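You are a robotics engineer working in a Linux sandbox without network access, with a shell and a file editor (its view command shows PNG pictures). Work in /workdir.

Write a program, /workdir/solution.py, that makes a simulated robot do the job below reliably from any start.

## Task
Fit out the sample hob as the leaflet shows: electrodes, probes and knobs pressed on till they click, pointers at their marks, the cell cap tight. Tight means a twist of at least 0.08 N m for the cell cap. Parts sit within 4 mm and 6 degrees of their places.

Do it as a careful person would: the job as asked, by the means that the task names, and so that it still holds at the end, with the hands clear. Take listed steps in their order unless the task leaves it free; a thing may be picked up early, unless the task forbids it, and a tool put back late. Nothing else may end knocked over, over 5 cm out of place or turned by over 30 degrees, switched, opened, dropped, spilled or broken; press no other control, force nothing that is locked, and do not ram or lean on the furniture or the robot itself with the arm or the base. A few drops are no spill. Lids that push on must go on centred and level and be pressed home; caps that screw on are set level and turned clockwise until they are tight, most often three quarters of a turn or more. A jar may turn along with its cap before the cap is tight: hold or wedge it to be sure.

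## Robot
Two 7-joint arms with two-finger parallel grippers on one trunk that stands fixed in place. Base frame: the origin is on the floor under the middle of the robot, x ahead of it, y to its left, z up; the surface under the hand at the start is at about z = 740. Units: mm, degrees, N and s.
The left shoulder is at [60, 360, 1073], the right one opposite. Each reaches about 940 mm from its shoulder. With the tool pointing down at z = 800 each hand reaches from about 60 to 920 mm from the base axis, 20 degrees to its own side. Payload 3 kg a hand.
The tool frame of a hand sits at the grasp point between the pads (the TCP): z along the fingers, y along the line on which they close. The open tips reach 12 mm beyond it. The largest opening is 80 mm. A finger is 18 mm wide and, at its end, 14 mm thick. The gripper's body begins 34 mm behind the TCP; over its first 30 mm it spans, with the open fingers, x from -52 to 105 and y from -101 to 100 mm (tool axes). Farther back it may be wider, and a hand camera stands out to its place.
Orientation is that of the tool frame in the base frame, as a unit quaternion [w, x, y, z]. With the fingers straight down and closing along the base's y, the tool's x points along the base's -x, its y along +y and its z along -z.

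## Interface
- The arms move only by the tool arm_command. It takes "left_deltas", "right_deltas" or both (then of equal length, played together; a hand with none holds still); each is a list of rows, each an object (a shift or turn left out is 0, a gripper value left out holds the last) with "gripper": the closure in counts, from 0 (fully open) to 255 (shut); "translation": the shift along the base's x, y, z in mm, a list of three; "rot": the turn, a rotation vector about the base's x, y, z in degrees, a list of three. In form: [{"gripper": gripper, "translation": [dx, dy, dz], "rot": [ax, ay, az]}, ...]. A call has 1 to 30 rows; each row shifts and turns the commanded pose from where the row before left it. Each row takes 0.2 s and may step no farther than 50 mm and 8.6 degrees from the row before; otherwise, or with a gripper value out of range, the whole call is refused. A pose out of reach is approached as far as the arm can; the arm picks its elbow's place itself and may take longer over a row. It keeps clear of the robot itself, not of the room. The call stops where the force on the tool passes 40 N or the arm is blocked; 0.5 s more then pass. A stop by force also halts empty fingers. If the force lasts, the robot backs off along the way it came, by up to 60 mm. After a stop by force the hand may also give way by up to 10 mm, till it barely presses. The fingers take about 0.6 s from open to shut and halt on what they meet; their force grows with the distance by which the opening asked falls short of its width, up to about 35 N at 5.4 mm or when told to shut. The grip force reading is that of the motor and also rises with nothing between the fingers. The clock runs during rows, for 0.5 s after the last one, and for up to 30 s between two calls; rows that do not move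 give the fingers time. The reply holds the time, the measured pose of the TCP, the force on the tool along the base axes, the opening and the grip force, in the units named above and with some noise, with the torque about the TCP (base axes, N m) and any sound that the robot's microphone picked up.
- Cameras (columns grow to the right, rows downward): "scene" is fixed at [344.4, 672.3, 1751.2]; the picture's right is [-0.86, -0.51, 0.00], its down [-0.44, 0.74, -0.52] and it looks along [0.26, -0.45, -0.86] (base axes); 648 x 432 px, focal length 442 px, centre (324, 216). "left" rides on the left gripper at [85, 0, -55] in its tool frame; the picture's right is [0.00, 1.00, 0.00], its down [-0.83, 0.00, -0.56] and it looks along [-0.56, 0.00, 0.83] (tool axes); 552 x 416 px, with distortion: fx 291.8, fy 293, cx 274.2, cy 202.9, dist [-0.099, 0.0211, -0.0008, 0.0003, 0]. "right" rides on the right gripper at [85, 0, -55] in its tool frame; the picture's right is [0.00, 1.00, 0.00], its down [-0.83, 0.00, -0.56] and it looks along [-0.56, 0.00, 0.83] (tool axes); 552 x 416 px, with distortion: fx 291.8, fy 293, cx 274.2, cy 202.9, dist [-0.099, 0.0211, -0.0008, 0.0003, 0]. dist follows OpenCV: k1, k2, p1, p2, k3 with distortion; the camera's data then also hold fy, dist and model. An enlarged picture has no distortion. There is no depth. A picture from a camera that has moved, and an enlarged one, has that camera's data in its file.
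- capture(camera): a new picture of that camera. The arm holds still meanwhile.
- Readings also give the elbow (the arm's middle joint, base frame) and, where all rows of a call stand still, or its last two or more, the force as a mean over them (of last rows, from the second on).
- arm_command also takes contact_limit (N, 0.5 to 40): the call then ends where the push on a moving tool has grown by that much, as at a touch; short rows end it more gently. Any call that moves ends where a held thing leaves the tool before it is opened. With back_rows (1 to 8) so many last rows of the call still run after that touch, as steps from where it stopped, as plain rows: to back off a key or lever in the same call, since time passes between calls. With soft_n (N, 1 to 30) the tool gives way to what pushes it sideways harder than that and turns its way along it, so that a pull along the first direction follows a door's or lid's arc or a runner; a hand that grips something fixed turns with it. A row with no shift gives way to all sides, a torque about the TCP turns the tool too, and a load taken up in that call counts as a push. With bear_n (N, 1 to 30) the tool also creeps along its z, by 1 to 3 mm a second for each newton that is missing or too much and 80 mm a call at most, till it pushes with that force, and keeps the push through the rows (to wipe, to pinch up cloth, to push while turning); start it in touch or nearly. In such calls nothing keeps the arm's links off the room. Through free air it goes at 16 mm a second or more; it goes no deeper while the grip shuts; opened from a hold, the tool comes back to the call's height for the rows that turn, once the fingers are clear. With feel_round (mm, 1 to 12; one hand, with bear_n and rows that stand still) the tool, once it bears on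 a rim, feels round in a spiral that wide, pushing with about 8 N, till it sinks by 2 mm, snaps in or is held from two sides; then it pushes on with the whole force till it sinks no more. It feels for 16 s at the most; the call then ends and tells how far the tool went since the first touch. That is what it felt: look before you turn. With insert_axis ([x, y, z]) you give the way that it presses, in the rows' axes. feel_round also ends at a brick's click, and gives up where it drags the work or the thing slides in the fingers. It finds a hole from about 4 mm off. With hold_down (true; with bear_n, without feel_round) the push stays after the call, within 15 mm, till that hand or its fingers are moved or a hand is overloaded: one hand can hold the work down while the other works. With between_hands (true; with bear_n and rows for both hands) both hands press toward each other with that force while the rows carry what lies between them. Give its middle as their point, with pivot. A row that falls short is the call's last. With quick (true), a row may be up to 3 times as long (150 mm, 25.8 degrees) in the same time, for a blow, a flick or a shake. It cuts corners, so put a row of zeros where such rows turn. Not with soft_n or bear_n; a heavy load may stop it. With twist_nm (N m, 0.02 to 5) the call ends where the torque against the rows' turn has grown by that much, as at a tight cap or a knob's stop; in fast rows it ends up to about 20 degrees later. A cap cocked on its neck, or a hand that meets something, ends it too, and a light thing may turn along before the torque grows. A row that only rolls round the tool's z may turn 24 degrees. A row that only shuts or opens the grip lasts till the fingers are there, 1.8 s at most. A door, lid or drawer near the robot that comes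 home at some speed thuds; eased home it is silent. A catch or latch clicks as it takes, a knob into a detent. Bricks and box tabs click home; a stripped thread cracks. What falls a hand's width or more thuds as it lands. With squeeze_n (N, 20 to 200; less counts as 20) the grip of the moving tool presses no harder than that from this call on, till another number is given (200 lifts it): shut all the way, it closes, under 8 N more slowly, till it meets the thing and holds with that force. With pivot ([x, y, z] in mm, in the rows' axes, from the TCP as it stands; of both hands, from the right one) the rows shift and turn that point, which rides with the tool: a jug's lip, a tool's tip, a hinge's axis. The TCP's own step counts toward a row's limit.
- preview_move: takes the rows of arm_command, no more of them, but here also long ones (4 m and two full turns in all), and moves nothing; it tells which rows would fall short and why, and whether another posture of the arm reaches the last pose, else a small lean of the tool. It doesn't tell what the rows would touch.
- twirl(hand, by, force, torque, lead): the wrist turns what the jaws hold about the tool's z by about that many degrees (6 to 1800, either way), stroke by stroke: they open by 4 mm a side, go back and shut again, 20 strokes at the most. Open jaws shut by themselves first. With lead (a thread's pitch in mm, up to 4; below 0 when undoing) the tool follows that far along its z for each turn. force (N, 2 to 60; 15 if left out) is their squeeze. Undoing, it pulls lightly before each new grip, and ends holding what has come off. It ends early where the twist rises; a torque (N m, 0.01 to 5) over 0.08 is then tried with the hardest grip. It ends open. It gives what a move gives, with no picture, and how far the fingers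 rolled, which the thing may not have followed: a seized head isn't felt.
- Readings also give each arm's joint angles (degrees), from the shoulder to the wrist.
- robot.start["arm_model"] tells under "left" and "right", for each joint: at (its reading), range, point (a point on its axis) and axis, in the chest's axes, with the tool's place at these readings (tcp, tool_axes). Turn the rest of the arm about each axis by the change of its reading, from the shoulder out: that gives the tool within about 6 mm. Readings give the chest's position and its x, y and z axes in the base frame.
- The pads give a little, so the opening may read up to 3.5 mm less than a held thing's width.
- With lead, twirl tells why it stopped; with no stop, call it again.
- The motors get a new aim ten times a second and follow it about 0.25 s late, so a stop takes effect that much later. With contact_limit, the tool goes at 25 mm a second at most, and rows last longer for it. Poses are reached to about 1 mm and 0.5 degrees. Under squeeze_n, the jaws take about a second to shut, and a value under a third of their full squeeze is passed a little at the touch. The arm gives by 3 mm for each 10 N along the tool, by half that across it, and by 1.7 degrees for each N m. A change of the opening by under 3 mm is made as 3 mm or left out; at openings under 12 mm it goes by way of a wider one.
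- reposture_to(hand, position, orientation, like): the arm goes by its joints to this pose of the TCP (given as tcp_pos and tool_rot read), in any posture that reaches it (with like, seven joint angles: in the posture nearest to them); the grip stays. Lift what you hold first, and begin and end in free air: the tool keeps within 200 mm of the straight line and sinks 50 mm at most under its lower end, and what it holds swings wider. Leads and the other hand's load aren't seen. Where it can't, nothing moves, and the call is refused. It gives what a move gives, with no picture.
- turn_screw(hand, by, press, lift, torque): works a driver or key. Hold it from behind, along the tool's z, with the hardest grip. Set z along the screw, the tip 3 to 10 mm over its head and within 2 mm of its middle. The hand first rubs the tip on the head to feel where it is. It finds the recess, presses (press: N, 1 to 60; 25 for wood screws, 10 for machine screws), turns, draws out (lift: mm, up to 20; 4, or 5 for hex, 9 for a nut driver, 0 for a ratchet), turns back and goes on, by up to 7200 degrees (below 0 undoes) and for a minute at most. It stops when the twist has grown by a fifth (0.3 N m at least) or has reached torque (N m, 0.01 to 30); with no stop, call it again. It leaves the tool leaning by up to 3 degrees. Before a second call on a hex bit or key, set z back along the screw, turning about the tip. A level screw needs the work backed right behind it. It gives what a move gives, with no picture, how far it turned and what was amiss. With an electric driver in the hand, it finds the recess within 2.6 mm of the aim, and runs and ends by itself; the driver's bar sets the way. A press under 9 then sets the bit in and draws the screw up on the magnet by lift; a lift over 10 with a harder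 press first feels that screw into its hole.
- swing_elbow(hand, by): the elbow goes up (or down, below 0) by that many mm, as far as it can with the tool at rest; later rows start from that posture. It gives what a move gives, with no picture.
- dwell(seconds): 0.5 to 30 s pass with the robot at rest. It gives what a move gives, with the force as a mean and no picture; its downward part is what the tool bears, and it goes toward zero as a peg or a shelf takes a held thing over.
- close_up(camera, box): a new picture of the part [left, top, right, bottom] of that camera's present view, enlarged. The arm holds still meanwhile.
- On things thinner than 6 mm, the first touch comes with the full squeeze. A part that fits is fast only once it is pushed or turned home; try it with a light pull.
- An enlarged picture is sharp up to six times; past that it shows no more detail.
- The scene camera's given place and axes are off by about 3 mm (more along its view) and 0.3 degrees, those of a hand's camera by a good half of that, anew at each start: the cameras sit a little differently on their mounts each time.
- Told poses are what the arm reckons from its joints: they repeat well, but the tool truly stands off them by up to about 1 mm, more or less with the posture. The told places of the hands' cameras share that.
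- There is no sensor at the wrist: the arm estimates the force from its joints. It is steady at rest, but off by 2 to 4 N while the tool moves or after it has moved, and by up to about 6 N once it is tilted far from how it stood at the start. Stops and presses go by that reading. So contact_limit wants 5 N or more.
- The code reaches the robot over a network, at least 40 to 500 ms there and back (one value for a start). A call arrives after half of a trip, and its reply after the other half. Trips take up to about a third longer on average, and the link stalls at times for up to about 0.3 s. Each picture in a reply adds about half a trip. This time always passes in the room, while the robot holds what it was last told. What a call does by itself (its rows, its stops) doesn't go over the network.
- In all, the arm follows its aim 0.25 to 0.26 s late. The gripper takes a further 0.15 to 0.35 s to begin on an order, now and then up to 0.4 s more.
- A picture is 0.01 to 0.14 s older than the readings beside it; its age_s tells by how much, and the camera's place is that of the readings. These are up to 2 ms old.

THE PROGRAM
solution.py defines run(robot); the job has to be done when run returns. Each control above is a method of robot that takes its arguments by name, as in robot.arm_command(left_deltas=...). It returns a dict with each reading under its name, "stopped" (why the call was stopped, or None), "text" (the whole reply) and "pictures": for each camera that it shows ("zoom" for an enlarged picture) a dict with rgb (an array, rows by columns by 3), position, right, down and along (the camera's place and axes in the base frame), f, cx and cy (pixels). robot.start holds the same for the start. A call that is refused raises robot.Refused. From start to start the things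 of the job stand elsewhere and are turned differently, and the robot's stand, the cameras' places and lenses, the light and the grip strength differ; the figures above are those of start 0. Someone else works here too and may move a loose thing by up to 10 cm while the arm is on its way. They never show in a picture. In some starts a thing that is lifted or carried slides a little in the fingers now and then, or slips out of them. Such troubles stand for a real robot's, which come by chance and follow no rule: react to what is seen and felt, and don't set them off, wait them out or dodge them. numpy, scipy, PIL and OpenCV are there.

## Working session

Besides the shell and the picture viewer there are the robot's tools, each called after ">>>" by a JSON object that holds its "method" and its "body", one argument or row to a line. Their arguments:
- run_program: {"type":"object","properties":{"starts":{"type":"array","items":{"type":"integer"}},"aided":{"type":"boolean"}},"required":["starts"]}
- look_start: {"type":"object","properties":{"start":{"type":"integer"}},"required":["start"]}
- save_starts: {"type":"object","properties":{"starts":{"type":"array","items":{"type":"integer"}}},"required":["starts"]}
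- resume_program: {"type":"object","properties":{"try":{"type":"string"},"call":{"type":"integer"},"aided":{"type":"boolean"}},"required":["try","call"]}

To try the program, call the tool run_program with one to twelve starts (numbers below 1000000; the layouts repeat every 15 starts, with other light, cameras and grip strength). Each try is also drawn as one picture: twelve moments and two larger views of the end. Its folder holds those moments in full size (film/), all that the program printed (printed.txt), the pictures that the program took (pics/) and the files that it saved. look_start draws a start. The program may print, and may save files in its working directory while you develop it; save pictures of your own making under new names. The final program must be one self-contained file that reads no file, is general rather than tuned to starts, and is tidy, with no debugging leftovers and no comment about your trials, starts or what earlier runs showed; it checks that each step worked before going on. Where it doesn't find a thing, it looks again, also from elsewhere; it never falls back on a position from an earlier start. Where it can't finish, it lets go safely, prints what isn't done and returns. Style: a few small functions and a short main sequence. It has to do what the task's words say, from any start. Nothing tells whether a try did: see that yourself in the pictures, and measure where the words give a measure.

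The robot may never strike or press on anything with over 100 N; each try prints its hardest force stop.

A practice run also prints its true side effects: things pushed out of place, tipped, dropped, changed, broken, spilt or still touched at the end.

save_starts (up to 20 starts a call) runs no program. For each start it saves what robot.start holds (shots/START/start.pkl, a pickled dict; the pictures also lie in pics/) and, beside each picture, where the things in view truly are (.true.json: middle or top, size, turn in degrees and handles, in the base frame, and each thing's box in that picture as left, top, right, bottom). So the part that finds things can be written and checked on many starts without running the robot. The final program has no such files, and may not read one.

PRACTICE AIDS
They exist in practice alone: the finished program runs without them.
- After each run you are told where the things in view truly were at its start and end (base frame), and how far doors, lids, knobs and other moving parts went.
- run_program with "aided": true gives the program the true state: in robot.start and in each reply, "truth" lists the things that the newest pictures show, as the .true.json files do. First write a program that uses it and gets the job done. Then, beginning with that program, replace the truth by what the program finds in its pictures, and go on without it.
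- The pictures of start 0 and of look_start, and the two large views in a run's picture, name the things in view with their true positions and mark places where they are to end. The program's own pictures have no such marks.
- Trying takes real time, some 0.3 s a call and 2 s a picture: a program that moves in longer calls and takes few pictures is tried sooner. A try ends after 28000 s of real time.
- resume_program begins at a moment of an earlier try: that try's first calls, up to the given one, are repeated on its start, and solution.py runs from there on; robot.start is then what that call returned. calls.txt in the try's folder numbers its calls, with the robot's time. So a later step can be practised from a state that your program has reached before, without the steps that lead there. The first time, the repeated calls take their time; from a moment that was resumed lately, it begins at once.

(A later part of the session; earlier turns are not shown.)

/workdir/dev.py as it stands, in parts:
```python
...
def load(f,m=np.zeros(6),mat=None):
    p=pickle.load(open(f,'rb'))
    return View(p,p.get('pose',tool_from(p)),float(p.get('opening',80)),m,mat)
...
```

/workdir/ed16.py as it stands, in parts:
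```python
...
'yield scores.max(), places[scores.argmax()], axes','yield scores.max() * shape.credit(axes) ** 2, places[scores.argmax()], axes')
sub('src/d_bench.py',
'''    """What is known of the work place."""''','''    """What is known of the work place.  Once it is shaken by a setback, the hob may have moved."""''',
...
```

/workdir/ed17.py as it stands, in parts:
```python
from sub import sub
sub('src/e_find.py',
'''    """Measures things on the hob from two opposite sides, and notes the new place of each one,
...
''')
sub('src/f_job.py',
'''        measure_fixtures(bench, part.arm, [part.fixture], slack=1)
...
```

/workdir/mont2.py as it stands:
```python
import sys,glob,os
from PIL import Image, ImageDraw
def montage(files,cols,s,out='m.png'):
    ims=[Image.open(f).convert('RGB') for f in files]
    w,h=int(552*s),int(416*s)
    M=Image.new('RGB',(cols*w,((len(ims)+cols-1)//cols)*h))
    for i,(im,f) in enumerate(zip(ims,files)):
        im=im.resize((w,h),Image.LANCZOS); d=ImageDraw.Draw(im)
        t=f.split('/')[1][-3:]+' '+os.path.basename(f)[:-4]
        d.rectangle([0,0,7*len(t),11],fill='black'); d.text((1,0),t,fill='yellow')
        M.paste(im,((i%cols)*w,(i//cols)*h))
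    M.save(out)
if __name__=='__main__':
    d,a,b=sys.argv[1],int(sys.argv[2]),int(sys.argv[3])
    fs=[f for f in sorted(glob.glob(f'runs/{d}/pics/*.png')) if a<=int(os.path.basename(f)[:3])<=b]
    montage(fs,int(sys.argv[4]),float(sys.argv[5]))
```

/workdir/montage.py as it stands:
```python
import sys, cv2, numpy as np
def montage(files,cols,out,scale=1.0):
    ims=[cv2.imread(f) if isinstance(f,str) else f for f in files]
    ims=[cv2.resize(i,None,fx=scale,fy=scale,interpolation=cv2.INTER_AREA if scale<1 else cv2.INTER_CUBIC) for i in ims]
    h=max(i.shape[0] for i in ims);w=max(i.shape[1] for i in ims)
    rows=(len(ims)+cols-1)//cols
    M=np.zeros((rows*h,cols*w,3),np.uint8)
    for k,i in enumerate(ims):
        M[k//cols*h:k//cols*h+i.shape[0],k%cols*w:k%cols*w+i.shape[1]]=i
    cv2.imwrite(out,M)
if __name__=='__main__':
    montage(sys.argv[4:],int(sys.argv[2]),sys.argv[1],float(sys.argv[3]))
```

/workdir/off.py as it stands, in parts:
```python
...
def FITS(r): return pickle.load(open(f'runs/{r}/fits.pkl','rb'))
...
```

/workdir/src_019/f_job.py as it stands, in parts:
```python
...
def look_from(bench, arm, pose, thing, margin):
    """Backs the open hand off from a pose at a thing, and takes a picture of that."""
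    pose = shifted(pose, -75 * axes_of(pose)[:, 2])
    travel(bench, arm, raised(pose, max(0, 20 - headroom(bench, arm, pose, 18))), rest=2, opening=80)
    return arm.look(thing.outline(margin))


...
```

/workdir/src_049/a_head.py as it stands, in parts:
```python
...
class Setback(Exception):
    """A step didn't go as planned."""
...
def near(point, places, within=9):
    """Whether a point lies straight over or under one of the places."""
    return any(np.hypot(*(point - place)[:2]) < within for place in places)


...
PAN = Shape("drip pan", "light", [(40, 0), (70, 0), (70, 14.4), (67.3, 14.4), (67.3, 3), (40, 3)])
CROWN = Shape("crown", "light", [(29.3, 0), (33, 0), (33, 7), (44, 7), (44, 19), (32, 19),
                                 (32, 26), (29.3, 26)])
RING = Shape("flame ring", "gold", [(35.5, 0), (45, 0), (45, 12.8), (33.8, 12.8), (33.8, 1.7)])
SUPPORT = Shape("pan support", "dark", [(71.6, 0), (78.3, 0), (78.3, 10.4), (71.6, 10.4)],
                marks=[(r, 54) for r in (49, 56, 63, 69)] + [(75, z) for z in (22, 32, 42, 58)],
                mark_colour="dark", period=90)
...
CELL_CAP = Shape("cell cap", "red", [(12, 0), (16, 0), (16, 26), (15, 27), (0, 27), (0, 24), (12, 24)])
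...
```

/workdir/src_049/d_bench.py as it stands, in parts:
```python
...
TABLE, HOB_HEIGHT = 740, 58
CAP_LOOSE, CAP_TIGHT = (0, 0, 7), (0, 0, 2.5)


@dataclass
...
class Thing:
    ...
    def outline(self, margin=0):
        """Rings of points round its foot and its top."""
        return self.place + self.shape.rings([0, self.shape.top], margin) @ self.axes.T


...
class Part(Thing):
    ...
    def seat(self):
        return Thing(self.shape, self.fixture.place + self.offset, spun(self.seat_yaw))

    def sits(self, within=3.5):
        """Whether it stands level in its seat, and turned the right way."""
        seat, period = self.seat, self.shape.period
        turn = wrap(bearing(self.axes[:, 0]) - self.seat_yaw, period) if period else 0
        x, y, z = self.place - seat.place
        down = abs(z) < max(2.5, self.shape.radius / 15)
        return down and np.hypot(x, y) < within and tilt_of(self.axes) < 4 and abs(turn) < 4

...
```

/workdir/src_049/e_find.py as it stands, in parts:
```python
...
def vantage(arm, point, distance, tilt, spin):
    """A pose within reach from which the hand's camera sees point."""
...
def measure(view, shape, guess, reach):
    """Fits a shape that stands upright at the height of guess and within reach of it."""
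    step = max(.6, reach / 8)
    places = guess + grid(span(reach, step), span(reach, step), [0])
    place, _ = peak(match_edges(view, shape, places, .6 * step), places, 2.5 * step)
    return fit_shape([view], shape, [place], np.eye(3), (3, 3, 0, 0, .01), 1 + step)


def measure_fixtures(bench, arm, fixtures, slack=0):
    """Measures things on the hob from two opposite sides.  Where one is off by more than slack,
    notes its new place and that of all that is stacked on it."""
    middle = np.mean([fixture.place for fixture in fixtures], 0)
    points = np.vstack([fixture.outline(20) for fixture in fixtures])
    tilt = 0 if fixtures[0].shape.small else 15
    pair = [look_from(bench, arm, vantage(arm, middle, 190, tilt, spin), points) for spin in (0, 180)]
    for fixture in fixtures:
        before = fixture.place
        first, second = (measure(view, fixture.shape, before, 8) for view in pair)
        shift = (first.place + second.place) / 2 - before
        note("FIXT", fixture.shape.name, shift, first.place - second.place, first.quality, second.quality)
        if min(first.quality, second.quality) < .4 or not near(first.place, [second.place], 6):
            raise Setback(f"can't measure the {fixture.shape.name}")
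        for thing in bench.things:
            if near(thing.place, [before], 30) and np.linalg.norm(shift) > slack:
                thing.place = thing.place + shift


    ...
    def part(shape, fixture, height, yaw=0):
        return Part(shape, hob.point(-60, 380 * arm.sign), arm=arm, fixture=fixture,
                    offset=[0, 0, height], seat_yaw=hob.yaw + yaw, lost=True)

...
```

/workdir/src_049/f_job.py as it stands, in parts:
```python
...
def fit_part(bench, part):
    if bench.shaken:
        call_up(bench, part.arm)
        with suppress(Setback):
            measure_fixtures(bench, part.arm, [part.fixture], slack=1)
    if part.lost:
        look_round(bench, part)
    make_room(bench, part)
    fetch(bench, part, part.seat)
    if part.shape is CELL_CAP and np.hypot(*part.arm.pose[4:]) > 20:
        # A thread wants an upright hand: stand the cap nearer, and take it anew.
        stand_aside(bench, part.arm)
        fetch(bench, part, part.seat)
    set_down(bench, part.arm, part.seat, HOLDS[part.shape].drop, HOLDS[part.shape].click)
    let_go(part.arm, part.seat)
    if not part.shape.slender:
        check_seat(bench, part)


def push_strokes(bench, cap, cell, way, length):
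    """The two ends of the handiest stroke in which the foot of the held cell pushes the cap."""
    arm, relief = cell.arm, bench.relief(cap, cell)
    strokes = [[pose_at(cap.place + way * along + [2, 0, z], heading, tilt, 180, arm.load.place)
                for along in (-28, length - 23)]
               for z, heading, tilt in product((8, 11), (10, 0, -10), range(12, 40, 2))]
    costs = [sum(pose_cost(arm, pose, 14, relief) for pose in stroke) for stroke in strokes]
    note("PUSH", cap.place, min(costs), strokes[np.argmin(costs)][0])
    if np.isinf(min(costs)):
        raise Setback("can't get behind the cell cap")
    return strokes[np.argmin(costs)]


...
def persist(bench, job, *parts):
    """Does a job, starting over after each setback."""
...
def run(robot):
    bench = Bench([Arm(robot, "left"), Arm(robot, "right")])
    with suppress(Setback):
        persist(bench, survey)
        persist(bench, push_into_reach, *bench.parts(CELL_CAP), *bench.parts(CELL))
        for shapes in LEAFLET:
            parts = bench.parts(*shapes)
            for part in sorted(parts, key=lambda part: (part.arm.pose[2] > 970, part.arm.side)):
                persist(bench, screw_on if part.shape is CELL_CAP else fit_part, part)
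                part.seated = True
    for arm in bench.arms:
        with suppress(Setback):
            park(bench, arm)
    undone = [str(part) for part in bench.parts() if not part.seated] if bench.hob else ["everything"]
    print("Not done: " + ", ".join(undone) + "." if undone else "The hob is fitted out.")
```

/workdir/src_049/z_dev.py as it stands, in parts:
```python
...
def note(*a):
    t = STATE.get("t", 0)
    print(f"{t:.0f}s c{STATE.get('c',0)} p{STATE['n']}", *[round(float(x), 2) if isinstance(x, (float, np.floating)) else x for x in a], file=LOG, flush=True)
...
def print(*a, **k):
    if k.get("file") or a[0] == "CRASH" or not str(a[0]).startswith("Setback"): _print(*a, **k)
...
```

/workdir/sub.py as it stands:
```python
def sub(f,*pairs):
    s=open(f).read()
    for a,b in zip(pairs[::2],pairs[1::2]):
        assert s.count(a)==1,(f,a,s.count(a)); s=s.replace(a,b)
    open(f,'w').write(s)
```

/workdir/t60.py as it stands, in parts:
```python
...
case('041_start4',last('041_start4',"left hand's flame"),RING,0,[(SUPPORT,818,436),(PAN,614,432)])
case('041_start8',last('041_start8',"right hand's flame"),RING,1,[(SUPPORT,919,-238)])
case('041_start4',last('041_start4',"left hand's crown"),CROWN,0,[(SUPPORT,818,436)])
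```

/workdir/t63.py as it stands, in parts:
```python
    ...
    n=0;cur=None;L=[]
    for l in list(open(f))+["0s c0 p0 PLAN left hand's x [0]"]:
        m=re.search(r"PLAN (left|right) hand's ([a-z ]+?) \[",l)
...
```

```bash
cd /workdir; ls runs/049_start207 runs/049_start207/film; ls runs/049_start207/pics | wc -l; python - <<'E'
import glob,json,numpy as np
d='runs/049_start207'
for f in sorted(glob.glob(f'{d}/pics/*_zoom.json')):
    j=json.load(open(f)); p=np.array(j['position']); 
    q=np.array([j['right'],j['down'],j['along']])@(np.array([810,-22,810])-p); uv=q[:2]/q[2]*j['f']+[j['cx'],j['cy']]
    if np.hypot(*(uv-[276,208]))<200: print(f[-14:],p.round(),uv.round(),round(j['f']))
E
```

```text
runs/049_start207:
calls.txt
film
film.png
pics
printed.txt
solution.py

runs/049_start207/film:
00_0s.png
01_36s.png
02_74s.png
03_101s.png
04_132s.png
05_191s.png
06_237s.png
07_343s.png
08_429s.png
09_537s.png
10_788s.png
11_875s.png
192
/013_zoom.json [848.  -8. 995.] [264. 207.] 661
/016_zoom.json [ 808. -144.  958.] [285. 221.] 694
/018_zoom.json [681. -83. 935.] [288. 220.] 793
/152_zoom.json [ 869. -116.  930.] [151. 210.] 260
/159_zoom.json [ 867. -118.  944.] [250. 270.] 403
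/169_zoom.json [871.   5. 939.] [266.  46.] 746
/175_zoom.json [854.  -3. 985.] [260. 172.] 1337
/238_zoom.json [877. -37. 959.] [271. 141.] 386
/244_zoom.json [859. -31. 983.] [270. 217.] 623
/254_zoom.json [ 852. -109.  924.] [303. 139.] 392
/260_zoom.json [ 852. -108.  972.] [310. 217.] 635
/287_zoom.json [833. 244. 968.] [455. 289.] 260
/293_zoom.json [834. 246. 985.] [445. 275.] 260
/304_zoom.json [ 715. -123.  969.] [282. 203.] 304
/310_zoom.json [ 717. -122.  983.] [282. 203.] 461
```

```bash
cd /workdir; grep -h "SEAT.*pan support" runs/04[0-8]*/log.txt runs/03[6-9]*/log.txt | sed -E "s/left hand's /l./g; s/right hand's /r./g; s/  +/ /g; s/\[ /[/g; s/ \]/]/g" | python -c "
import sys,re,numpy as np
R=[]
for l in sys.stdin:
    m=re.findall(r'\[([^\]]*)\]',l); a=list(map(float,m[0].split())); b=list(map(float,m[1].split()))
    R.append(('r.pan' in l,*a[:2],*b))
R=np.array(R)
for s in (0,1):
    r=R[R[:,0]==s]; h=np.hypot(r[:,3],r[:,4]); h0=np.hypot(r[:,1],r[:,2]); print(s,len(r),r.mean(0).round(2),r.std(0).round(2),np.percentile(h,[50,80,90,95,100]).round(1),np.percentile(h0,[50,80,90,95,100]).round(1))
"
```

```text
0 95 [ 0.   -0.02 -0.24 -0.59 -0.45  0.84] [0.   0.61 0.61 0.86 0.92 0.43] [1.2 1.7 2.1 2.5 4. ] [0.6 1.2 1.5 1.8 2.4]
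1 95 [1.   0.87 0.56 0.66 0.39 0.35] [0.   0.74 0.63 0.7  0.62 0.19] [1.  1.5 1.7 2.1 3.3] [1.2 1.8 2.  2.3 3.9]
```

```bash
cd /workdir; cat off.py | head -40; cat runs/049_start207/pics/310_zoom.json; python - <<'E'
from mont2 import montage
montage(['runs/049_start207/pics/%s_zoom.png'%n for n in ('175','304','310')],3,.8)
E
```

```text
import pickle,numpy as np,cv2,json,glob,time,sys
exec(''.join(open(f).read() for f in sorted(glob.glob('src/[a-f]_*.py'))))
from montage import montage
np.set_printoptions(precision=1,suppress=True,linewidth=200)
SH={s.name:s for s in globals().values() if isinstance(s,Shape)} if 0 else {s.name:s for s in list(globals().values()) if isinstance(s,Shape)}
def note(*a): print(*[round(float(x),2) if isinstance(x,(float,np.floating)) else x for x in a])
def P(r,n): return pickle.load(open(f'runs/{r}/v{n}.pkl','rb'))
def V(r,n):
    p=P(r,n);return View(p,p['pose'],float(p['opening']),p['mount'],p['mat'])
def FITS(r): return pickle.load(open(f'runs/{r}/fits.pkl','rb'))
def draw(v,items,scale=1.5,label=''):
    im=cv2.resize((255*(np.clip(v.rgb[...,::-1],0,255)/255)**.85).astype(np.uint8),None,fx=scale,fy=scale,interpolation=cv2.INTER_CUBIC if scale>=1 else cv2.INTER_AREA)
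    for it in items:
        shape,place=it[:2];ax=it[2] if len(it)>2 else np.eye(3)
        pts,_=visible_rims(v,shape,place,ax)
        for u in (v.project(place+pts@ax.T)+.5)*scale-.5: cv2.circle(im,(int(round(u[0])),int(round(u[1]))),1 if scale>.75 else 0,(255,0,255),-1)
    cv2.putText(im,str(label),(4,16),0,.5,(0,255,255),2)
    return im
class FakeArm:
    side='x'
    def __init__(s,v): s.v=v;s.pose=v.pose;s.opening=v.opening
    def look(s,*a): return s.v
    def reading(s,n): return 0
TN={'flame probe':'flame probe','electrode':'burner electrode','centre cap':'centre cap','drip pan':'drip pan','crown':'burner crown','flame ring':'flame ring','pan support':'pan support','cell':'igniter cell','cell cap':'cell cap','knob seal':'knob seal','knob':'pointer knob'}
def HT(s): return 58 if s is SUPPORT else s.height
def truth_near(p,shape,at):
    T=[t for t in p['truth'] or [] if t['name']==TN[shape.name]]
    if not T: return None
    t=min(T,key=lambda t:np.linalg.norm(np.array(t['centre'])-at))
    return t if np.linalg.norm(np.array(t['centre'])-at)<45 else None
def held_cases(runs):
    import re
    for r in runs:
        F=FITS(r);first=False
        for l in open(f'runs/{r}/log.txt'):
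            if ' PLAN ' in l: first=True
            m=re.match(r'\d+s c\d+ p(\d+) HELD (.*?) \((\w+) hand\) \[(.*?)\] \[(.*?)\]',l)
            if m and first:
                first=False;n=int(m[1]);f=[f for f in F if n in f['views']][-1];p=P(r,n);T=axes_of(p['pose'])
                d=np.array(m[4].split(),float);w=np.array(m[5].split(),float)
{"position": [717.2, -122.4, 982.9], "right": [-0.7134, 0.7008, 0.0009], "down": [0.5812, 0.591, 0.5595], "along": [0.3916, 0.3997, -0.8288], "f": 461.0, "cx": 273.7, "cy": 168.8, "age_s": 0.034}
```

View /workdir/m.png

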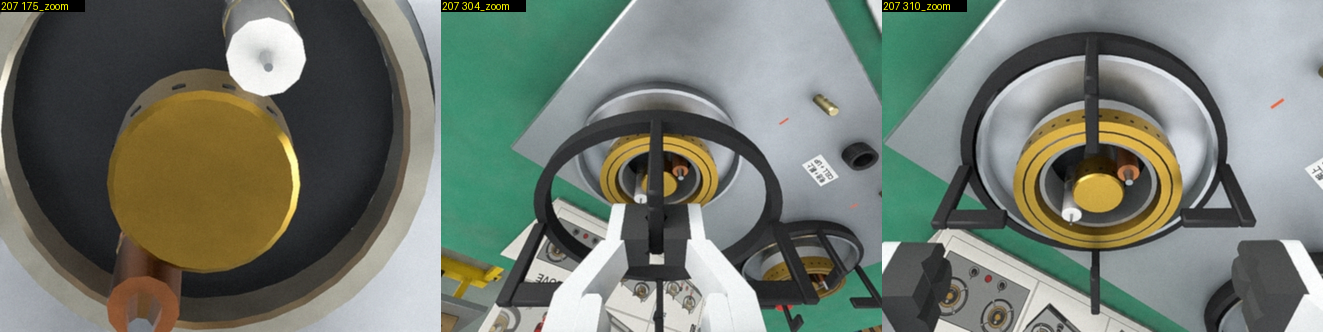

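```bash
cd /workdir; cat > t72.py <<'E'
from off import *
import re
TR={194:((810,222),(810,-23)),195:((809,221),(809,-22)),196:((810,224),(809,-24)),197:((810,222),(809,-24)),198:((811,222),(810,-22)),199:((810,221),(811,-23)),200:((809,221),(811,-23)),201:((811,223),(810,-22)),202:((811,222),(811,-24)),203:((811,223),(810,-22)),204:((811,222),(811,-23)),205:((809,222),(812,-23))}
TP={194:((810,222),(810,-23)),195:((810,220),(809,-22)),196:((810,224),(809,-23)),197:((811,223),(809,-23)),198:((809,223),(809,-23)),199:((810,222),(810,-23)),200:((809,221),(810,-22)),201:((810,223),(810,-22)),202:((810,222),(810,-23)),203:((810,223),(809,-22)),204:((810,223),(810,-23)),205:((809,222),(810,-22))}
E=[]
for s in TR:
    r=f'048_start{s}';F=FITS(r)
    for k,y in enumerate((222,-22)):
        B=[f for f in F if f['shape']=='burner' and len(f['freedom'])>6 and abs(f['place'][1]-y)<20][-1]['place']
        S=[f for f in F if f['shape']=='pan support' and abs(f['place'][1]-y)<20 and abs(f['place'][2]-798)<5]
        Pn=[f for f in F if f['shape']=='drip pan' and abs(f['place'][1]-y)<20 and abs(f['place'][2]-798)<3 and f['freedom'][2]==0]
        lev,free=S[-2:]
        t=np.array(TR[s][k])-[810,y]; tp=np.array(TP[s][k])-[810,y]
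        print(s,'lr'[k],'burner',B[:2]-[810,y],'truth',t,'level',(lev['place']-B)[:2],'free',(free['place']-B)[:2],round(lev['q'],2),'| pan',tp,(Pn[-1]['place']-B)[:2])
        E.append([k,*((lev['place']-B)[:2]-t),*((free['place']-B)[:2]-t),*((Pn[-1]['place']-B)[:2]-tp)])
E=np.array(E)
for k in (0,1): print(E[E[:,0]==k].mean(0).round(2).tolist(),E[E[:,0]==k].std(0).round(2).tolist())
E
python t72.py
```

```text
194 l burner [-0.9 -1.2] truth [0 0] level [-0.2  0.4] free [-1.   0.4] 0.72 | pan [0 0] [ 0.5 -0.1]
194 r burner [ 0.1 -0.1] truth [ 0 -1] level [ 1.  -0.7] free [ 0.9 -0.8] 0.63 | pan [ 0 -1] [ 0.7 -0.9]
195 l burner [-0.8  0.2] truth [-1 -1] level [-0.2 -1.2] free [-0.4 -2.1] 0.6 | pan [ 0 -2] [-0.1 -1.5]
195 r burner [-0.1 -0.1] truth [-1  0] level [ 0.2 -0.2] free [ 0.  -0.4] 0.62 | pan [-1  0] [-0.7  0.3]
196 l burner [-0.2  0.2] truth [0 2] level [-0.1  1.6] free [-0.1  1.5] 0.62 | pan [0 2] [0.9 1.6]
196 r burner [0.  0.1] truth [-1 -2] level [-0.5 -0.9] free [-0.6 -1.1] 0.62 | pan [-1 -1] [-0.9 -0.8]
197 l burner [ 0.  -0.1] truth [0 0] level [0.4 0.3] free [0.3 0.5] 0.75 | pan [1 1] [0.3 0.6]
197 r burner [-0.4 -0.4] truth [-1 -2] level [0.8 0.2] free [ 0.3 -0.3] 0.55 | pan [-1 -1] [-0.9 -0.2]
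198 l burner [0.8 1.2] truth [1 0] level [-0.5  0.4] free [-1.8  1. ] 0.6 | pan [-1  1] [-0.6  0.9]
198 r burner [0.2 0. ] truth [0 0] level [0.9 1.1] free [0.7 0.8] 0.57 | pan [-1 -1] [-0.2 -0.1]
199 l burner [ 0.2 -0.7] truth [ 0 -1] level [-0.2 -0.6] free [-0.6 -0.1] 0.63 | pan [0 0] [-0.7  0.5]
199 r burner [ 0.4 -0.2] truth [ 1 -1] level [ 1.6 -0.5] free [ 1.4 -0.6] 0.61 | pan [ 0 -1] [ 0.7 -1. ]
200 l burner [-0.2 -0.5] truth [-1 -1] level [-1.3 -0.4] free [-1.3 -0.5] 0.6 | pan [-1 -1] [-0.8 -0.7]
200 r burner [ 0.  -0.5] truth [ 1 -1] level [ 3.1 -0.1] free [ 2.7 -0.4] 0.63 | pan [0 0] [ 0.6 -0.3]
201 l burner [ 0.2 -0.1] truth [1 1] level [0.  0.9] free [-1.1  0.4] 0.67 | pan [0 1] [0.2 0.8]
201 r burner [ 0.9 -0.5] truth [0 0] level [1.2 0.9] free [1.1 0.7] 0.56 | pan [0 0] [-0.2 -0. ]
202 l burner [ 0.5 -0.9] truth [1 0] level [-0.   0.5] free [-0.9 -0.4] 0.73 | pan [0 0] [0.3 0.9]
202 r burner [ 0.6 -0.6] truth [ 1 -2] level [ 1.9 -0.2] free [ 1.6 -0.5] 0.61 | pan [ 0 -1] [-0.3 -0.6]
203 l burner [-0.2  0.3] truth [1 1] level [0.1 1.3] free [-0.9  0.1] 0.59 | pan [0 1] [0.7 1.6]
203 r burner [-0.4  0. ] truth [0 0] level [1.  1.4] free [0.7 1.1] 0.53 | pan [-1  0] [-0.6  0.4]
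204 l burner [ 0.1 -0.1] truth [1 0] level [ 0.4 -0.1] free [-1.   0.3] 0.55 | pan [0 1] [0.3 0.8]
204 r burner [ 0.  -0.4] truth [ 1 -1] level [ 1.9 -0.1] free [ 1.7 -0.4] 0.56 | pan [ 0 -1] [ 0.7 -0.9]
205 l burner [0.2 0.6] truth [-1  0] level [-1.1 -0.6] free [-2.2 -1.3] 0.75 | pan [-1  0] [-1.3 -0.6]
205 r burner [ 0.6 -0.1] truth [ 2 -1] level [ 2.5 -0. ] free [ 2.4 -0.1] 0.6 | pan [0 0] [ 0.7 -0.1]
[0.0, -0.41, 0.13, -1.09, -0.1, 0.16, 0.05] [0.0, 0.61, 0.37, 1.02, 0.75, 0.48, 0.45]
[1.0, 1.05, 0.98, 0.83, 0.75, 0.38, 0.22] [0.0, 0.45, 0.6, 0.39, 0.54, 0.36, 0.33]
```

```bash
cd /workdir; python - <<'E'
from sub import sub
sub('src/e_find.py', '''def measure_fixtures(bench, arm, fixtures, slack=0):
    """Measures things on the hob from two opposite sides.  Where one is off by more than slack,
    notes its new place and that of all that is stacked on it."""
    middle = np.mean([fixture.place for fixture in fixtures], 0)
    points = np.vstack([fixture.outline(20) for fixture in fixtures])
    tilt = 0 if fixtures[0].shape.small else 15
    pair = [look_from(bench, arm, vantage(arm, middle, 190, tilt, spin), points) for spin in (0, 180)]
    for fixture in fixtures:
        before = fixture.place
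        first, second = (measure(view, fixture.shape, before, 8) for view in pair)
        shift = (first.place + second.place) / 2 - before
        note("FIXT", fixture.shape.name, shift, first.place - second.place, first.quality, second.quality)
        if min(first.quality, second.quality) < .4 or not near(first.place, [second.place], 6):
            raise Setback(f"can't measure the {fixture.shape.name}")
        for thing in bench.things:
''', '''def measure_both_sides(bench, arm, things):
    """The places of things on the hob, as seen from two opposite sides."""
    middle = np.mean([thing.place for thing in things], 0)
    points = np.vstack([thing.outline(20) for thing in things])
    tilt = 0 if things[0].shape.small else 15
    pair = [look_from(bench, arm, vantage(arm, middle, 190, tilt, spin), points) for spin in (0, 180)]
    for thing in things:
        first, second = (measure(view, thing.shape, thing.place, 8) for view in pair)
        note("FIXT", thing.shape.name, (first.place + second.place) / 2 - thing.place, first.place - second.place, first.quality, second.quality)
        if min(first.quality, second.quality) < .4 or not near(first.place, [second.place], 6):
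            raise Setback(f"can't measure the {thing.shape.name}")
        yield (first.place + second.place) / 2


def measure_fixtures(bench, arm, fixtures, slack=0):
    """Where a fixture is off by more than slack, notes its new place and that of all that is on it."""
    for fixture, place in zip(fixtures, measure_both_sides(bench, arm, fixtures)):
        before, shift = fixture.place, place - fixture.place
        for thing in bench.things:
''')
sub('src/f_job.py', '''    if bench.shaken:
        call_up''', '''    if bench.shaken and not part.sits():
        call_up''')
sub('src/f_job.py', '''def push_strokes(''', '''def centre_support(bench, support):
    """Sets a pan support round its pan; as both have play, till it is centred on the burner."""
    pan = support.fixture
    support.offset = (pan.seat.place - pan.place) / 2
    for _ in range(3):
        fit_part(bench, support)
        with suppress(Setback):
            support.place, = measure_both_sides(bench, support.arm, [support])
        note("CENTRE", support, support.place - pan.seat.place, pan.place - pan.seat.place)
        if near(support.place, [pan.seat.place], 3):
            return
    raise Setback(f"the {support} is off centre")


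def push_strokes(''')
sub('src/f_job.py', '''                persist(bench, screw_on if part.shape is CELL_CAP else fit_part, part)
''', '''                persist(bench, {SUPPORT: centre_support, CELL_CAP: screw_on}.get(part.shape, fit_part), part)
''')
E
cat build.sh; ls x_*.py; sed -n 1,30p x_nudge.py
```

```text
#!/bin/bash
cd /workdir
if [ "$1" = final ]; then cat src/[a-f]_*.py | grep -v '^ *note(' > solution.py
elif [ -n "$1" ]; then (cat src/[a-f]_*.py; sed "/^#EXP/r $1" src/z_dev.py) > solution.py
else cat src/[a-f]_*.py src/z_dev.py > solution.py; fi
python -m py_compile solution.py && wc -l solution.py
x_drop.py
x_nudge.py
x_rods.py
x_slip.py
x_tumble.py
_fp = fit_part
RNG = np.random.default_rng(5)
def fit_part(bench, part):
    if not bench.setbacks:
        bench.shaken, by, at = True, polar(3.5, RNG.uniform(0, 360)), part.fixture.place
        for thing in bench.things:
            if near(thing.place, [at], 30): thing.place = thing.place + by
        note("NUDGE", part, by)
    _fp(bench, part)
```

```bash
cd /workdir; python - <<'E'
from sub import sub
sub('src/f_job.py', '''    for _ in range(3):
        fit_part(bench, support)''', '''    for limit in SUPPORT_LIMITS:
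        fit_part(bench, support)''', '''        if near(support.place, [pan.seat.place], 3):''', '''        if near(support.place, [pan.seat.place], limit):''')
sub('src/d_bench.py', '''CAP_LOOSE, CAP_TIGHT = (0, 0, 7), (0, 0, 2.5)
''', '''CAP_LOOSE, CAP_TIGHT = (0, 0, 7), (0, 0, 2.5)
SUPPORT_LIMITS = (2.8, 3.3, 3.8)
''')
E
cat > x_centre.py <<'E'
SUPPORT_LIMITS = (0, 0, 3.8)
LEAFLET = [(PAN,), (CROWN,), (RING,), (SUPPORT,)]
def push_into_reach(*a): pass
_mb = measure_both_sides
def measure_both_sides(bench, arm, things):
    out = list(_mb(bench, arm, things))
    if things[0].shape is SUPPORT:
        for t in STATE["reply"].get("truth", []):
            if t["name"] in ("pan support", "drip pan") and near(np.array(t["centre"]), [things[0].place], 20):
                note("TRUE", t["name"], np.array(t["centre"][:2]) - [810, 222 if arm.sign > 0 else -22], t["yaw"])
    return out
E
./build.sh x_centre.py; python lint.py | head -3
```

```text
1688 solution.py
run {'box'}
unused __post_init__
unused __str__
```

>>> {"method": "run_program", "body": {
  "starts": [207,210,211,213,216,212],
  "aided": true
}}

```text
start 207: the program ran to its end; ended at 524 s after 252 calls; force stops 0; side effects: none; picture: runs/050_start207/film.png
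truly, at the start (base frame, mm): drip pan middle [645.0, 430.0, 747.0], turned -90.0 degrees; burner crown middle [868.0, 605.0, 753.0], turned -95.0 degrees; flame ring middle [696.0, 619.0, 746.0], turned -109.0 degrees; centre cap middle [565.0, 259.0, 748.0], turned -75.0 degrees; pan support middle [819.0, 428.0, 769.0], turned -86.0 degrees; knob seal middle [571.0, 559.0, 743.0], turned -84.0 degrees; drip pan middle [645.0, -230.0, 747.0], turned -90.0 degrees; burner crown middle [835.0, -404.0, 753.0], turned -113.0 degrees; flame ring middle [709.0, -376.0, 746.0], turned -102.0 degrees; centre cap middle [604.0, -76.0, 748.0], turned -106.0 degrees; pan support middle [870.0, -230.0, 769.0], turned -79.0 degrees; knob seal middle [580.0, -408.0, 743.0], turned -96.0 degrees; igniter cell middle [588.0, 100.0, 769.0], turned -90.0 degrees; burner electrode middle [588.0, 195.0, 767.0], turned -90.0 degrees; flame probe middle [588.0, 150.0, 767.0], turned -90.0 degrees; pointer knob middle [583.0, 315.0, 751.0], turned -90.0 degrees
truly, at the end (base frame, mm): drip pan middle [810.0, 223.0, 805.0], turned -86.0 degrees; burner crown middle [811.0, 221.0, 816.0], turned -95.0 degrees; flame ring middle [811.0, 222.0, 828.0], turned -109.0 degrees; centre cap middle [565.0, 259.0, 748.0], turned -75.0 degrees; pan support middle [811.0, 222.0, 827.0], turned -89.0 degrees; knob seal middle [571.0, 559.0, 743.0], turned -84.0 degrees; drip pan middle [810.0, -22.0, 805.0], turned -93.0 degrees; burner crown middle [811.0, -22.0, 816.0], turned -92.0 degrees; flame ring middle [810.0, -23.0, 828.0], turned -153.0 degrees; centre cap middle [604.0, -76.0, 748.0], turned -106.0 degrees; pan support middle [810.0, -23.0, 827.0], turned 1.0 degrees; knob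 seal middle [580.0, -408.0, 743.0], turned -96.0 degrees; igniter cell middle [588.0, 100.0, 769.0], turned -90.0 degrees; burner electrode middle [588.0, 195.0, 767.0], turned -90.0 degrees; flame probe middle [588.0, 150.0, 767.0], turned -90.0 degrees; pointer knob middle [583.0, 315.0, 751.0], turned -90.0 degrees
Not done: left hand's cell, left hand's flame probe, left hand's electrode, right hand's flame probe, right hand's electrode, left hand's cell cap, left hand's centre cap, left hand's knob seal, left hand's knob, right hand's centre cap, right hand's knob seal, right hand's knob.

start 210: the program ran to its end; ended at 441 s after 244 calls; force stops 0; side effects: none; picture: runs/050_start210/film.png
truly, at the start (base frame, mm): drip pan middle [618.0, 442.0, 747.0], turned -95.0 degrees; burner crown middle [826.0, 608.0, 753.0], turned -99.0 degrees; flame ring middle [700.0, 588.0, 746.0], turned -80.0 degrees; centre cap middle [567.0, 276.0, 748.0], turned -73.0 degrees; pan support middle [821.0, 422.0, 769.0], turned -89.0 degrees; knob seal middle [577.0, 566.0, 743.0], turned -80.0 degrees; drip pan middle [619.0, -252.0, 747.0], turned -89.0 degrees; burner crown middle [820.0, -385.0, 753.0], turned -118.0 degrees; flame ring middle [688.0, -418.0, 746.0], turned -102.0 degrees; centre cap middle [583.0, -77.0, 748.0], turned -71.0 degrees; pan support middle [866.0, -225.0, 769.0], turned -86.0 degrees; knob seal middle [590.0, -390.0, 743.0], turned -106.0 degrees; igniter cell middle [588.0, 100.0, 769.0], turned -90.0 degrees; burner electrode middle [588.0, 195.0, 767.0], turned -90.0 degrees; flame probe middle [588.0, 150.0, 767.0], turned -90.0 degrees; pointer knob middle [588.0, 328.0, 751.0], turned -90.0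 degrees
truly, at the end (base frame, mm): drip pan middle [811.0, 221.0, 805.0], turned -98.0 degrees; burner crown middle [811.0, 222.0, 816.0], turned -98.0 degrees; flame ring middle [811.0, 223.0, 828.0], turned -82.0 degrees; centre cap middle [567.0, 276.0, 748.0], turned -73.0 degrees; pan support middle [811.0, 222.0, 827.0], turned -90.0 degrees; knob seal middle [577.0, 566.0, 743.0], turned -80.0 degrees; drip pan middle [810.0, -23.0, 805.0], turned -93.0 degrees; burner crown middle [811.0, -21.0, 816.0], turned -98.0 degrees; flame ring middle [810.0, -21.0, 828.0], turned -152.0 degrees; centre cap middle [583.0, -77.0, 748.0], turned -71.0 degrees; pan support middle [810.0, -22.0, 827.0], turned -90.0 degrees; knob seal middle [590.0, -390.0, 743.0], turned -106.0 degrees; igniter cell middle [588.0, 100.0, 769.0], turned -90.0 degrees; burner electrode middle [588.0, 195.0, 767.0], turned -90.0 degrees; flame probe middle [588.0, 150.0, 767.0], turned -90.0 degrees; pointer knob middle [588.0, 328.0, 751.0], turned -90.0 degrees
Not done: left hand's cell, left hand's flame probe, left hand's electrode, right hand's flame probe, right hand's electrode, left hand's cell cap, left hand's centre cap, left hand's knob seal, left hand's knob, right hand's centre cap, right hand's knob seal, right hand's knob.

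start 211: the program ran to its end; ended at 555 s after 290 calls; force stops 0; side effects: none; picture: runs/050_start211/film.png
truly, at the start (base frame, mm): drip pan middle [632.0, 445.0, 747.0], turned -93.0 degrees; burner crown middle [844.0, 590.0, 753.0], turned -70.0 degrees; flame ring middle [707.0, 625.0, 746.0], turned -88.0 degrees; centre cap middle [576.0, 262.0, 748.0], turned -59.0 degrees; pan support middle [830.0, 435.0, 769.0], turned -90.0 degrees; knob seal middle [610.0, 593.0, 743.0], turned -99.0 degrees; drip pan middle [679.0, -258.0, 747.0], turned -89.0 degrees; burner crown middle [846.0, -406.0, 753.0], turned -54.0 degrees; flame ring middle [688.0, -402.0, 746.0], turned -81.0 degrees; centre cap middle [568.0, -64.0, 748.0], turned -69.0 degrees; pan support middle [858.0, -228.0, 769.0], turned -100.0 degrees; knob seal middle [593.0, -411.0, 743.0], turned -96.0 degrees; igniter cell middle [588.0, 100.0, 769.0], turned -90.0 degrees; burner electrode middle [588.0, 195.0, 767.0], turned -90.0 degrees; flame probe middle [588.0, 150.0, 767.0], turned -90.0 degrees; pointer knob middle [569.0, 327.0, 751.0], turned -99.0 degrees
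truly, at the end (base frame, mm): drip pan middle [811.0, 223.0, 805.0], turned -88.0 degrees; burner crown middle [810.0, 221.0, 816.0], turned -66.0 degrees; flame ring middle [810.0, 222.0, 828.0], turned -93.0 degrees; centre cap middle [576.0, 262.0, 748.0], turned -59.0 degrees; pan support middle [811.0, 221.0, 827.0], turned -91.0 degrees; knob seal middle [610.0, 593.0, 743.0], turned -99.0 degrees; drip pan middle [810.0, -24.0, 805.0], turned -94.0 degrees; burner crown middle [811.0, -22.0, 816.0], turned -49.0 degrees; flame ring middle [810.0, -22.0, 828.0], turned -133.0 degrees; centre cap middle [568.0, -64.0, 748.0], turned -69.0 degrees; pan support middle [810.0, -23.0, 827.0], turned -90.0 degrees; knob seal middle [593.0, -411.0, 743.0], turned -96.0 degrees; igniter cell middle [588.0, 100.0, 769.0], turned -90.0 degrees; burner electrode middle [588.0, 195.0, 767.0], turned -90.0 degrees; flame probe middle [588.0, 150.0, 767.0], turned -90.0 degrees; pointer knob middle [569.0, 327.0, 751.0], turned -99.0 degrees
Not done: left hand's cell, left hand's flame probe, left hand's electrode, right hand's flame probe, right hand's electrode, left hand's cell cap, left hand's centre cap, left hand's knob seal, left hand's knob, right hand's centre cap, right hand's knob seal, right hand's knob.

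start 213: the program ran to its end; ended at 409 s after 183 calls; force stops 0; side effects: none; picture: runs/050_start213/film.png
truly, at the start (base frame, mm): drip pan middle [623.0, 443.0, 747.0], turned -100.0 degrees; burner crown middle [902.0, 621.0, 753.0], turned -60.0 degrees; flame ring middle [689.0, 623.0, 746.0], turned -82.0 degrees; centre cap middle [599.0, 277.0, 748.0], turned -100.0 degrees; pan support middle [821.0, 427.0, 769.0], turned -89.0 degrees; knob seal middle [569.0, 588.0, 743.0], turned -78.0 degrees; drip pan middle [624.0, -245.0, 747.0], turned -100.0 degrees; burner crown middle [874.0, -424.0, 753.0], turned -78.0 degrees; flame ring middle [704.0, -410.0, 746.0], turned -109.0 degrees; centre cap middle [602.0, -60.0, 748.0], turned -72.0 degrees; pan support middle [845.0, -232.0, 769.0], turned -91.0 degrees; knob seal middle [587.0, -375.0, 743.0], turned -54.0 degrees; igniter cell middle [588.0, 100.0, 769.0], turned -90.0 degrees; burner electrode middle [588.0, 195.0, 767.0], turned -90.0 degrees; flame probe middle [588.0, 150.0, 767.0], turned -90.0 degrees; pointer knob middle [595.0, 328.0, 751.0], turned -90.0 degrees
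truly, at the end (base frame, mm): drip pan middle [809.0, 221.0, 805.0], turned -98.0 degrees; burner crown middle [928.0, 640.0, 753.0], turned -71.0 degrees; flame ring middle [689.0, 623.0, 746.0], turned -82.0 degrees; centre cap middle [599.0, 277.0, 748.0], turned -100.0 degrees; pan support middle [821.0, 427.0, 769.0], turned -89.0 degrees; knob seal middle [569.0, 588.0, 743.0], turned -78.0 degrees; drip pan middle [810.0, -23.0, 805.0], turned -100.0 degrees; burner crown middle [810.0, -22.0, 816.0], turned -73.0 degrees; flame ring middle [704.0, -410.0, 746.0], turned -109.0 degrees; centre cap middle [602.0, -60.0, 748.0], turned -72.0 degrees; pan support middle [845.0, -232.0, 769.0], turned -91.0 degrees; knob seal middle [587.0, -375.0, 743.0], turned -54.0 degrees; igniter cell middle [588.0, 100.0, 769.0], turned -90.0 degrees; burner electrode middle [588.0, 195.0, 767.0], turned -90.0 degrees; flame probe middle [588.0, 150.0, 767.0], turned -90.0 degrees; pointer knob middle [595.0, 328.0, 751.0], turned -90.0 degrees
Not done: left hand's cell, left hand's flame probe, left hand's electrode, right hand's flame probe, right hand's electrode, left hand's cell cap, left hand's crown, left hand's centre cap, left hand's flame ring, left hand's pan support, left hand's knob seal, left hand's knob, right hand's centre cap, right hand's flame ring, right hand's pan support, right hand's knob seal, right hand's knob.

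start 216: the program ran to its end; ended at 885 s after 372 calls; force stops 0; side effects: none; picture: runs/050_start216/film.png
truly, at the start (base frame, mm): drip pan middle [635.0, 454.0, 747.0], turned -88.0 degrees; burner crown middle [833.0, 626.0, 753.0], turned -124.0 degrees; flame ring middle [713.0, 629.0, 746.0], turned -91.0 degrees; centre cap middle [612.0, 277.0, 748.0], turned -80.0 degrees; pan support middle [826.0, 432.0, 769.0], turned -92.0 degrees; knob seal middle [616.0, 587.0, 743.0], turned -64.0 degrees; drip pan middle [677.0, -243.0, 747.0], turned -99.0 degrees; burner crown middle [835.0, -402.0, 753.0], turned -83.0 degrees; flame ring middle [706.0, -406.0, 746.0], turned -77.0 degrees; centre cap middle [559.0, -76.0, 748.0], turned -84.0 degrees; pan support middle [863.0, -246.0, 769.0], turned -94.0 degrees; knob seal middle [592.0, -391.0, 743.0], turned -70.0 degrees; igniter cell middle [588.0, 100.0, 769.0], turned -90.0 degrees; burner electrode middle [588.0, 195.0, 767.0], turned -90.0 degrees; flame probe middle [588.0, 150.0, 767.0], turned -90.0 degrees; pointer knob middle [608.0, 343.0, 751.0], turned -69.0 degrees
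truly, at the end (base frame, mm): drip pan middle [809.0, 223.0, 805.0], turned -87.0 degrees; burner crown middle [810.0, 221.0, 816.0], turned -124.0 degrees; flame ring middle [810.0, 222.0, 828.0], turned -89.0 degrees; centre cap middle [612.0, 277.0, 748.0], turned -80.0 degrees; pan support middle [810.0, 222.0, 827.0], turned -90.0 degrees; knob seal middle [616.0, 587.0, 743.0], turned -64.0 degrees; drip pan middle [809.0, -23.0, 805.0], turned -95.0 degrees; burner crown middle [811.0, -21.0, 816.0], turned -79.0 degrees; flame ring middle [810.0, -22.0, 828.0], turned -127.0 degrees; centre cap middle [559.0, -76.0, 748.0], turned -84.0 degrees; pan support middle [810.0, -22.0, 827.0], turned -90.0 degrees; knob seal middle [592.0, -391.0, 743.0], turned -70.0 degrees; igniter cell middle [588.0, 100.0, 769.0], turned -90.0 degrees; burner electrode middle [588.0, 195.0, 767.0], turned -90.0 degrees; flame probe middle [588.0, 150.0, 767.0], turned -90.0 degrees; pointer knob middle [608.0, 343.0, 751.0], turned -69.0 degrees
Not done: left hand's cell, left hand's flame probe, left hand's electrode, right hand's flame probe, right hand's electrode, left hand's cell cap, left hand's centre cap, left hand's knob seal, left hand's knob, right hand's centre cap, right hand's knob seal, right hand's knob.

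start 212: the program ran to its end; ended at 632 s after 306 calls; force stops 0; side effects: none; picture: runs/050_start212/film.png
truly, at the start (base frame, mm): drip pan middle [641.0, 436.0, 747.0], turned -86.0 degrees; burner crown middle [865.0, 623.0, 753.0], turned -120.0 degrees; flame ring middle [702.0, 585.0, 746.0], turned -76.0 degrees; centre cap middle [597.0, 275.0, 748.0], turned -122.0 degrees; pan support middle [830.0, 422.0, 769.0], turned -88.0 degrees; knob seal middle [568.0, 552.0, 743.0], turned -82.0 degrees; drip pan middle [648.0, -247.0, 747.0], turned -81.0 degrees; burner crown middle [872.0, -410.0, 753.0], turned -103.0 degrees; flame ring middle [708.0, -410.0, 746.0], turned -92.0 degrees; centre cap middle [561.0, -73.0, 748.0], turned -69.0 degrees; pan support middle [844.0, -233.0, 769.0], turned -96.0 degrees; knob seal middle [597.0, -373.0, 743.0], turned -53.0 degrees; igniter cell middle [588.0, 100.0, 769.0], turned -90.0 degrees; burner electrode middle [588.0, 195.0, 767.0], turned -90.0 degrees; flame probe middle [588.0, 150.0, 767.0], turned -90.0 degrees; pointer knob middle [588.0, 328.0, 751.0], turned -90.0 degrees
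truly, at the end (base frame, mm): drip pan middle [810.0, 222.0, 805.0], turned -86.0 degrees; burner crown middle [811.0, 222.0, 816.0], turned -120.0 degrees; flame ring middle [811.0, 221.0, 828.0], turned -77.0 degrees; centre cap middle [597.0, 275.0, 748.0], turned -122.0 degrees; pan support middle [810.0, 221.0, 827.0], turned -90.0 degrees; knob seal middle [568.0, 552.0, 743.0], turned -82.0 degrees; drip pan middle [809.0, -23.0, 805.0], turned -87.0 degrees; burner crown middle [809.0, -22.0, 816.0], turned -98.0 degrees; flame ring middle [809.0, -23.0, 828.0], turned -141.0 degrees; centre cap middle [561.0, -73.0, 748.0], turned -69.0 degrees; pan support middle [810.0, -24.0, 827.0], turned -90.0 degrees; knob seal middle [597.0, -373.0, 743.0], turned -53.0 degrees; igniter cell middle [588.0, 100.0, 769.0], turned -90.0 degrees; burner electrode middle [588.0, 195.0, 767.0], turned -90.0 degrees; flame probe middle [588.0, 150.0, 767.0], turned -90.0 degrees; pointer knob middle [588.0, 328.0, 751.0], turned -90.0 degrees
Not done: left hand's cell, left hand's flame probe, left hand's electrode, right hand's flame probe, right hand's electrode, left hand's cell cap, left hand's centre cap, left hand's knob seal, left hand's knob, right hand's centre cap, right hand's knob seal, right hand's knob.
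```

```bash
cd /workdir; sq() { sed -E "s/left hand's /l./g; s/right hand's /r./g; s/  +/ /g; s/\[ /[/g; s/ \]/]/g; s/^[0-9]+s //" | cut -c1-120; }; for s in 207 210 211 212 216; do echo == $s; grep -E "CENTRE|TRUE pan|SETBACK" runs/050_start$s/log.txt | sq | awk '/TRUE/{t=$0; sub(/.*support /,"",t); next} /CENTRE/{sub(/^c[0-9]+ p[0-9]+ CENTRE /,""); print $0 " true " t; next} {print}'; done; grep -E "crown" runs/050_start213/log.txt | grep -v "right" | sq | head -24
```

```text
== 207
r.pan support [1.4 -0.9 -0.] [0.2 -0.5 -0.] true [1. -1.] 0.0
r.pan support [1. -1. -0.] [0.2 -0.5 -0.] true [1. -1.] 0.0
r.pan support [0.4 -0.3 -0.] [0.2 -0.5 -0.] true [0. -1.] 1.0
l.pan support [0.8 0.1 -0.] [-0.4 0.7 -0.] true [1. 0.] -89.0
l.pan support [0.6 0.8 3.1] [-0.4 0.7 -0.] true [1. 0.] -90.0
l.pan support [0.9 0.4 -0.] [-0.4 0.7 -0.] true [1. 0.] -89.0
== 210
r.pan support [0.6 -0.7 0.] [0.9 -0.5 0.] true [1. -1.] -90.0
r.pan support [0.4 -0.9 0.] [0.9 -0.5 0.] true [0. -1.] -89.0
r.pan support [-0.1 -0.3 0.] [0.9 -0.5 0.] true [0. 0.] -90.0
l.pan support [0.9 -1.7 0.] [1.2 -1.9 0.] true [1. -1.] -90.0
l.pan support [2. -0.6 0.] [1.2 -1.9 0.] true [2. 0.] -90.0
l.pan support [1.5 -1. 0.] [1.2 -1.9 0.] true [1. 0.] -90.0
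== 211
c104 p31 SETBACK l.flame ring stopped in row 4 (left hand): the held thing left the tool; the commanded pose is now the 
r.pan support [1.2 0. -0.] [1.2 -1.5 -0.] true [1. 0.] -90.0
r.pan support [-0.1 -0.6 -0.] [1.2 -1.5 -0.] true [-1. -1.] -90.0
r.pan support [0.1 -1.1 0.] [1.2 -1.5 -0.] true [0. -1.] -90.0
l.pan support [1.3 0.9 -0.] [1.2 2. -0.] true [1. 1.] -90.0
l.pan support [1.2 0.7 0.] [1.2 2. -0.] true [1. 1.] -90.0
l.pan support [1.4 -0.6 0.4] [1.2 2. -0.] true [1. -1.] -91.0
== 212
c104 p31 SETBACK l.flame ring stopped in row 4 (left hand): the held thing left the tool; the commanded pose is now the 
r.pan support [0.4 -0.7 -0.] [0.5 -0.6 -0.] true [0. -1.] -90.0
r.pan support [-0.5 -0.9 0.] [0.5 -0.6 -0.] true [-1. -1.] -90.0
r.pan support [0.9 -2.1 0.] [0.5 -0.6 -0.] true [0. -2.] -90.0
l.pan support [-0.2 -1.1 1.4] [1.2 0.9 -0.] true [0. -1.] -90.0
l.pan support [1.2 -0.5 1.6] [1.2 0.9 -0.] true [1. -1.] -90.0
l.pan support [-0.3 -0.5 2.1] [1.2 0.9 -0.] true [0. -1.] -90.0
== 216
c53 p20 SETBACK r.drip pan stopped in row 5 (right hand): the held thing left the tool; the commanded pose is now the me
l.pan support [0.6 -0. 0.] [0.5 1.3 -0.] true [0. 0.] -90.0
l.pan support [1.6 0.4 -0.] [0.5 1.3 -0.] true [1. 0.] -90.0
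c237 p78 SETBACK l.pan support stopped in row 2 (left hand): the held thing left the tool; the commanded pose is now the
l.pan support [1.1 0.8 -0.] [0.5 1.3 -0.] true [1. 1.] -90.0
l.pan support [0.5 -0.1 -0.] [0.5 1.3 -0.] true [0. 0.] -90.0
l.pan support [0.3 0.5 -0.] [0.5 1.3 -0.] true [0. 0.] -90.0
r.pan support [-0.4 -0.7 0.] [-0.7 -1.3 -0.] true [-1. 0.] -90.0
r.pan support [-0.1 -1.4 0.] [-0.7 -1.3 -0.] true [0. -2.] -90.0
r.pan support [0.3 -0.3 0.] [-0.7 -1.3 -0.] true [0. 0.] -90.0
c83 p26 LOC l.crown [-0.6 1.1 0.] 0.77
c83 p26 PLAN l.crown [902.3 620.3 740.] 28.52 [900.1 619.7 774.9 -165. 43.5 11.6] 80 left
c87 p27 HELD l.crown [-0.1 -0.4 -0.5] [-1.4 0.4 -1.4] 0.99 open 64.2 40.7
c89 p27 SETBACK l.crown stopped in row 4 (left hand): the held thing left the tool; the commanded pose is now the measur
c90 p27 FELL l.crown [892. 577.3 850.7]
c105 p32 EXAM l.crown [892. 577.3 753.1] [900.7 570.2 741.1] 4.08 0.0
c111 p35 EXAM l.crown [928. 638. 753.1] [930.9 639.6 739.6] 0.87 0.55
c111 p35 SETBACK l.crown no room or reach for gripping the l.crown
c127 p40 EXAM l.crown [930.9 639.6 753.1] [930.1 638.2 748.7] 1.54 0.57
c127 p40 SETBACK l.crown no room or reach for gripping the l.crown
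c143 p45 EXAM l.crown [929.9 638.5 761.7] [929.9 638.4 749.2] 1.44 0.55
c143 p45 SETBACK l.crown no room or reach for gripping the l.crown
c159 p50 EXAM l.crown [929.8 638.7 762.2] [930.2 638.2 748.8] 1.51 0.57
c159 p50 SETBACK l.crown no room or reach for gripping the l.crown
c175 p55 EXAM l.crown [930. 638.5 761.8] [930.6 640.8 740.9] 0.89 0.59
c175 p55 SETBACK l.crown no room or reach for gripping the l.crown
c183 p55 END [('drip pan', [809.0, 221.0, 805.0], -98.0, 0), ('burner crown', [928.0, 640.0, 753.0], -71.0, 0), ('flame 
```

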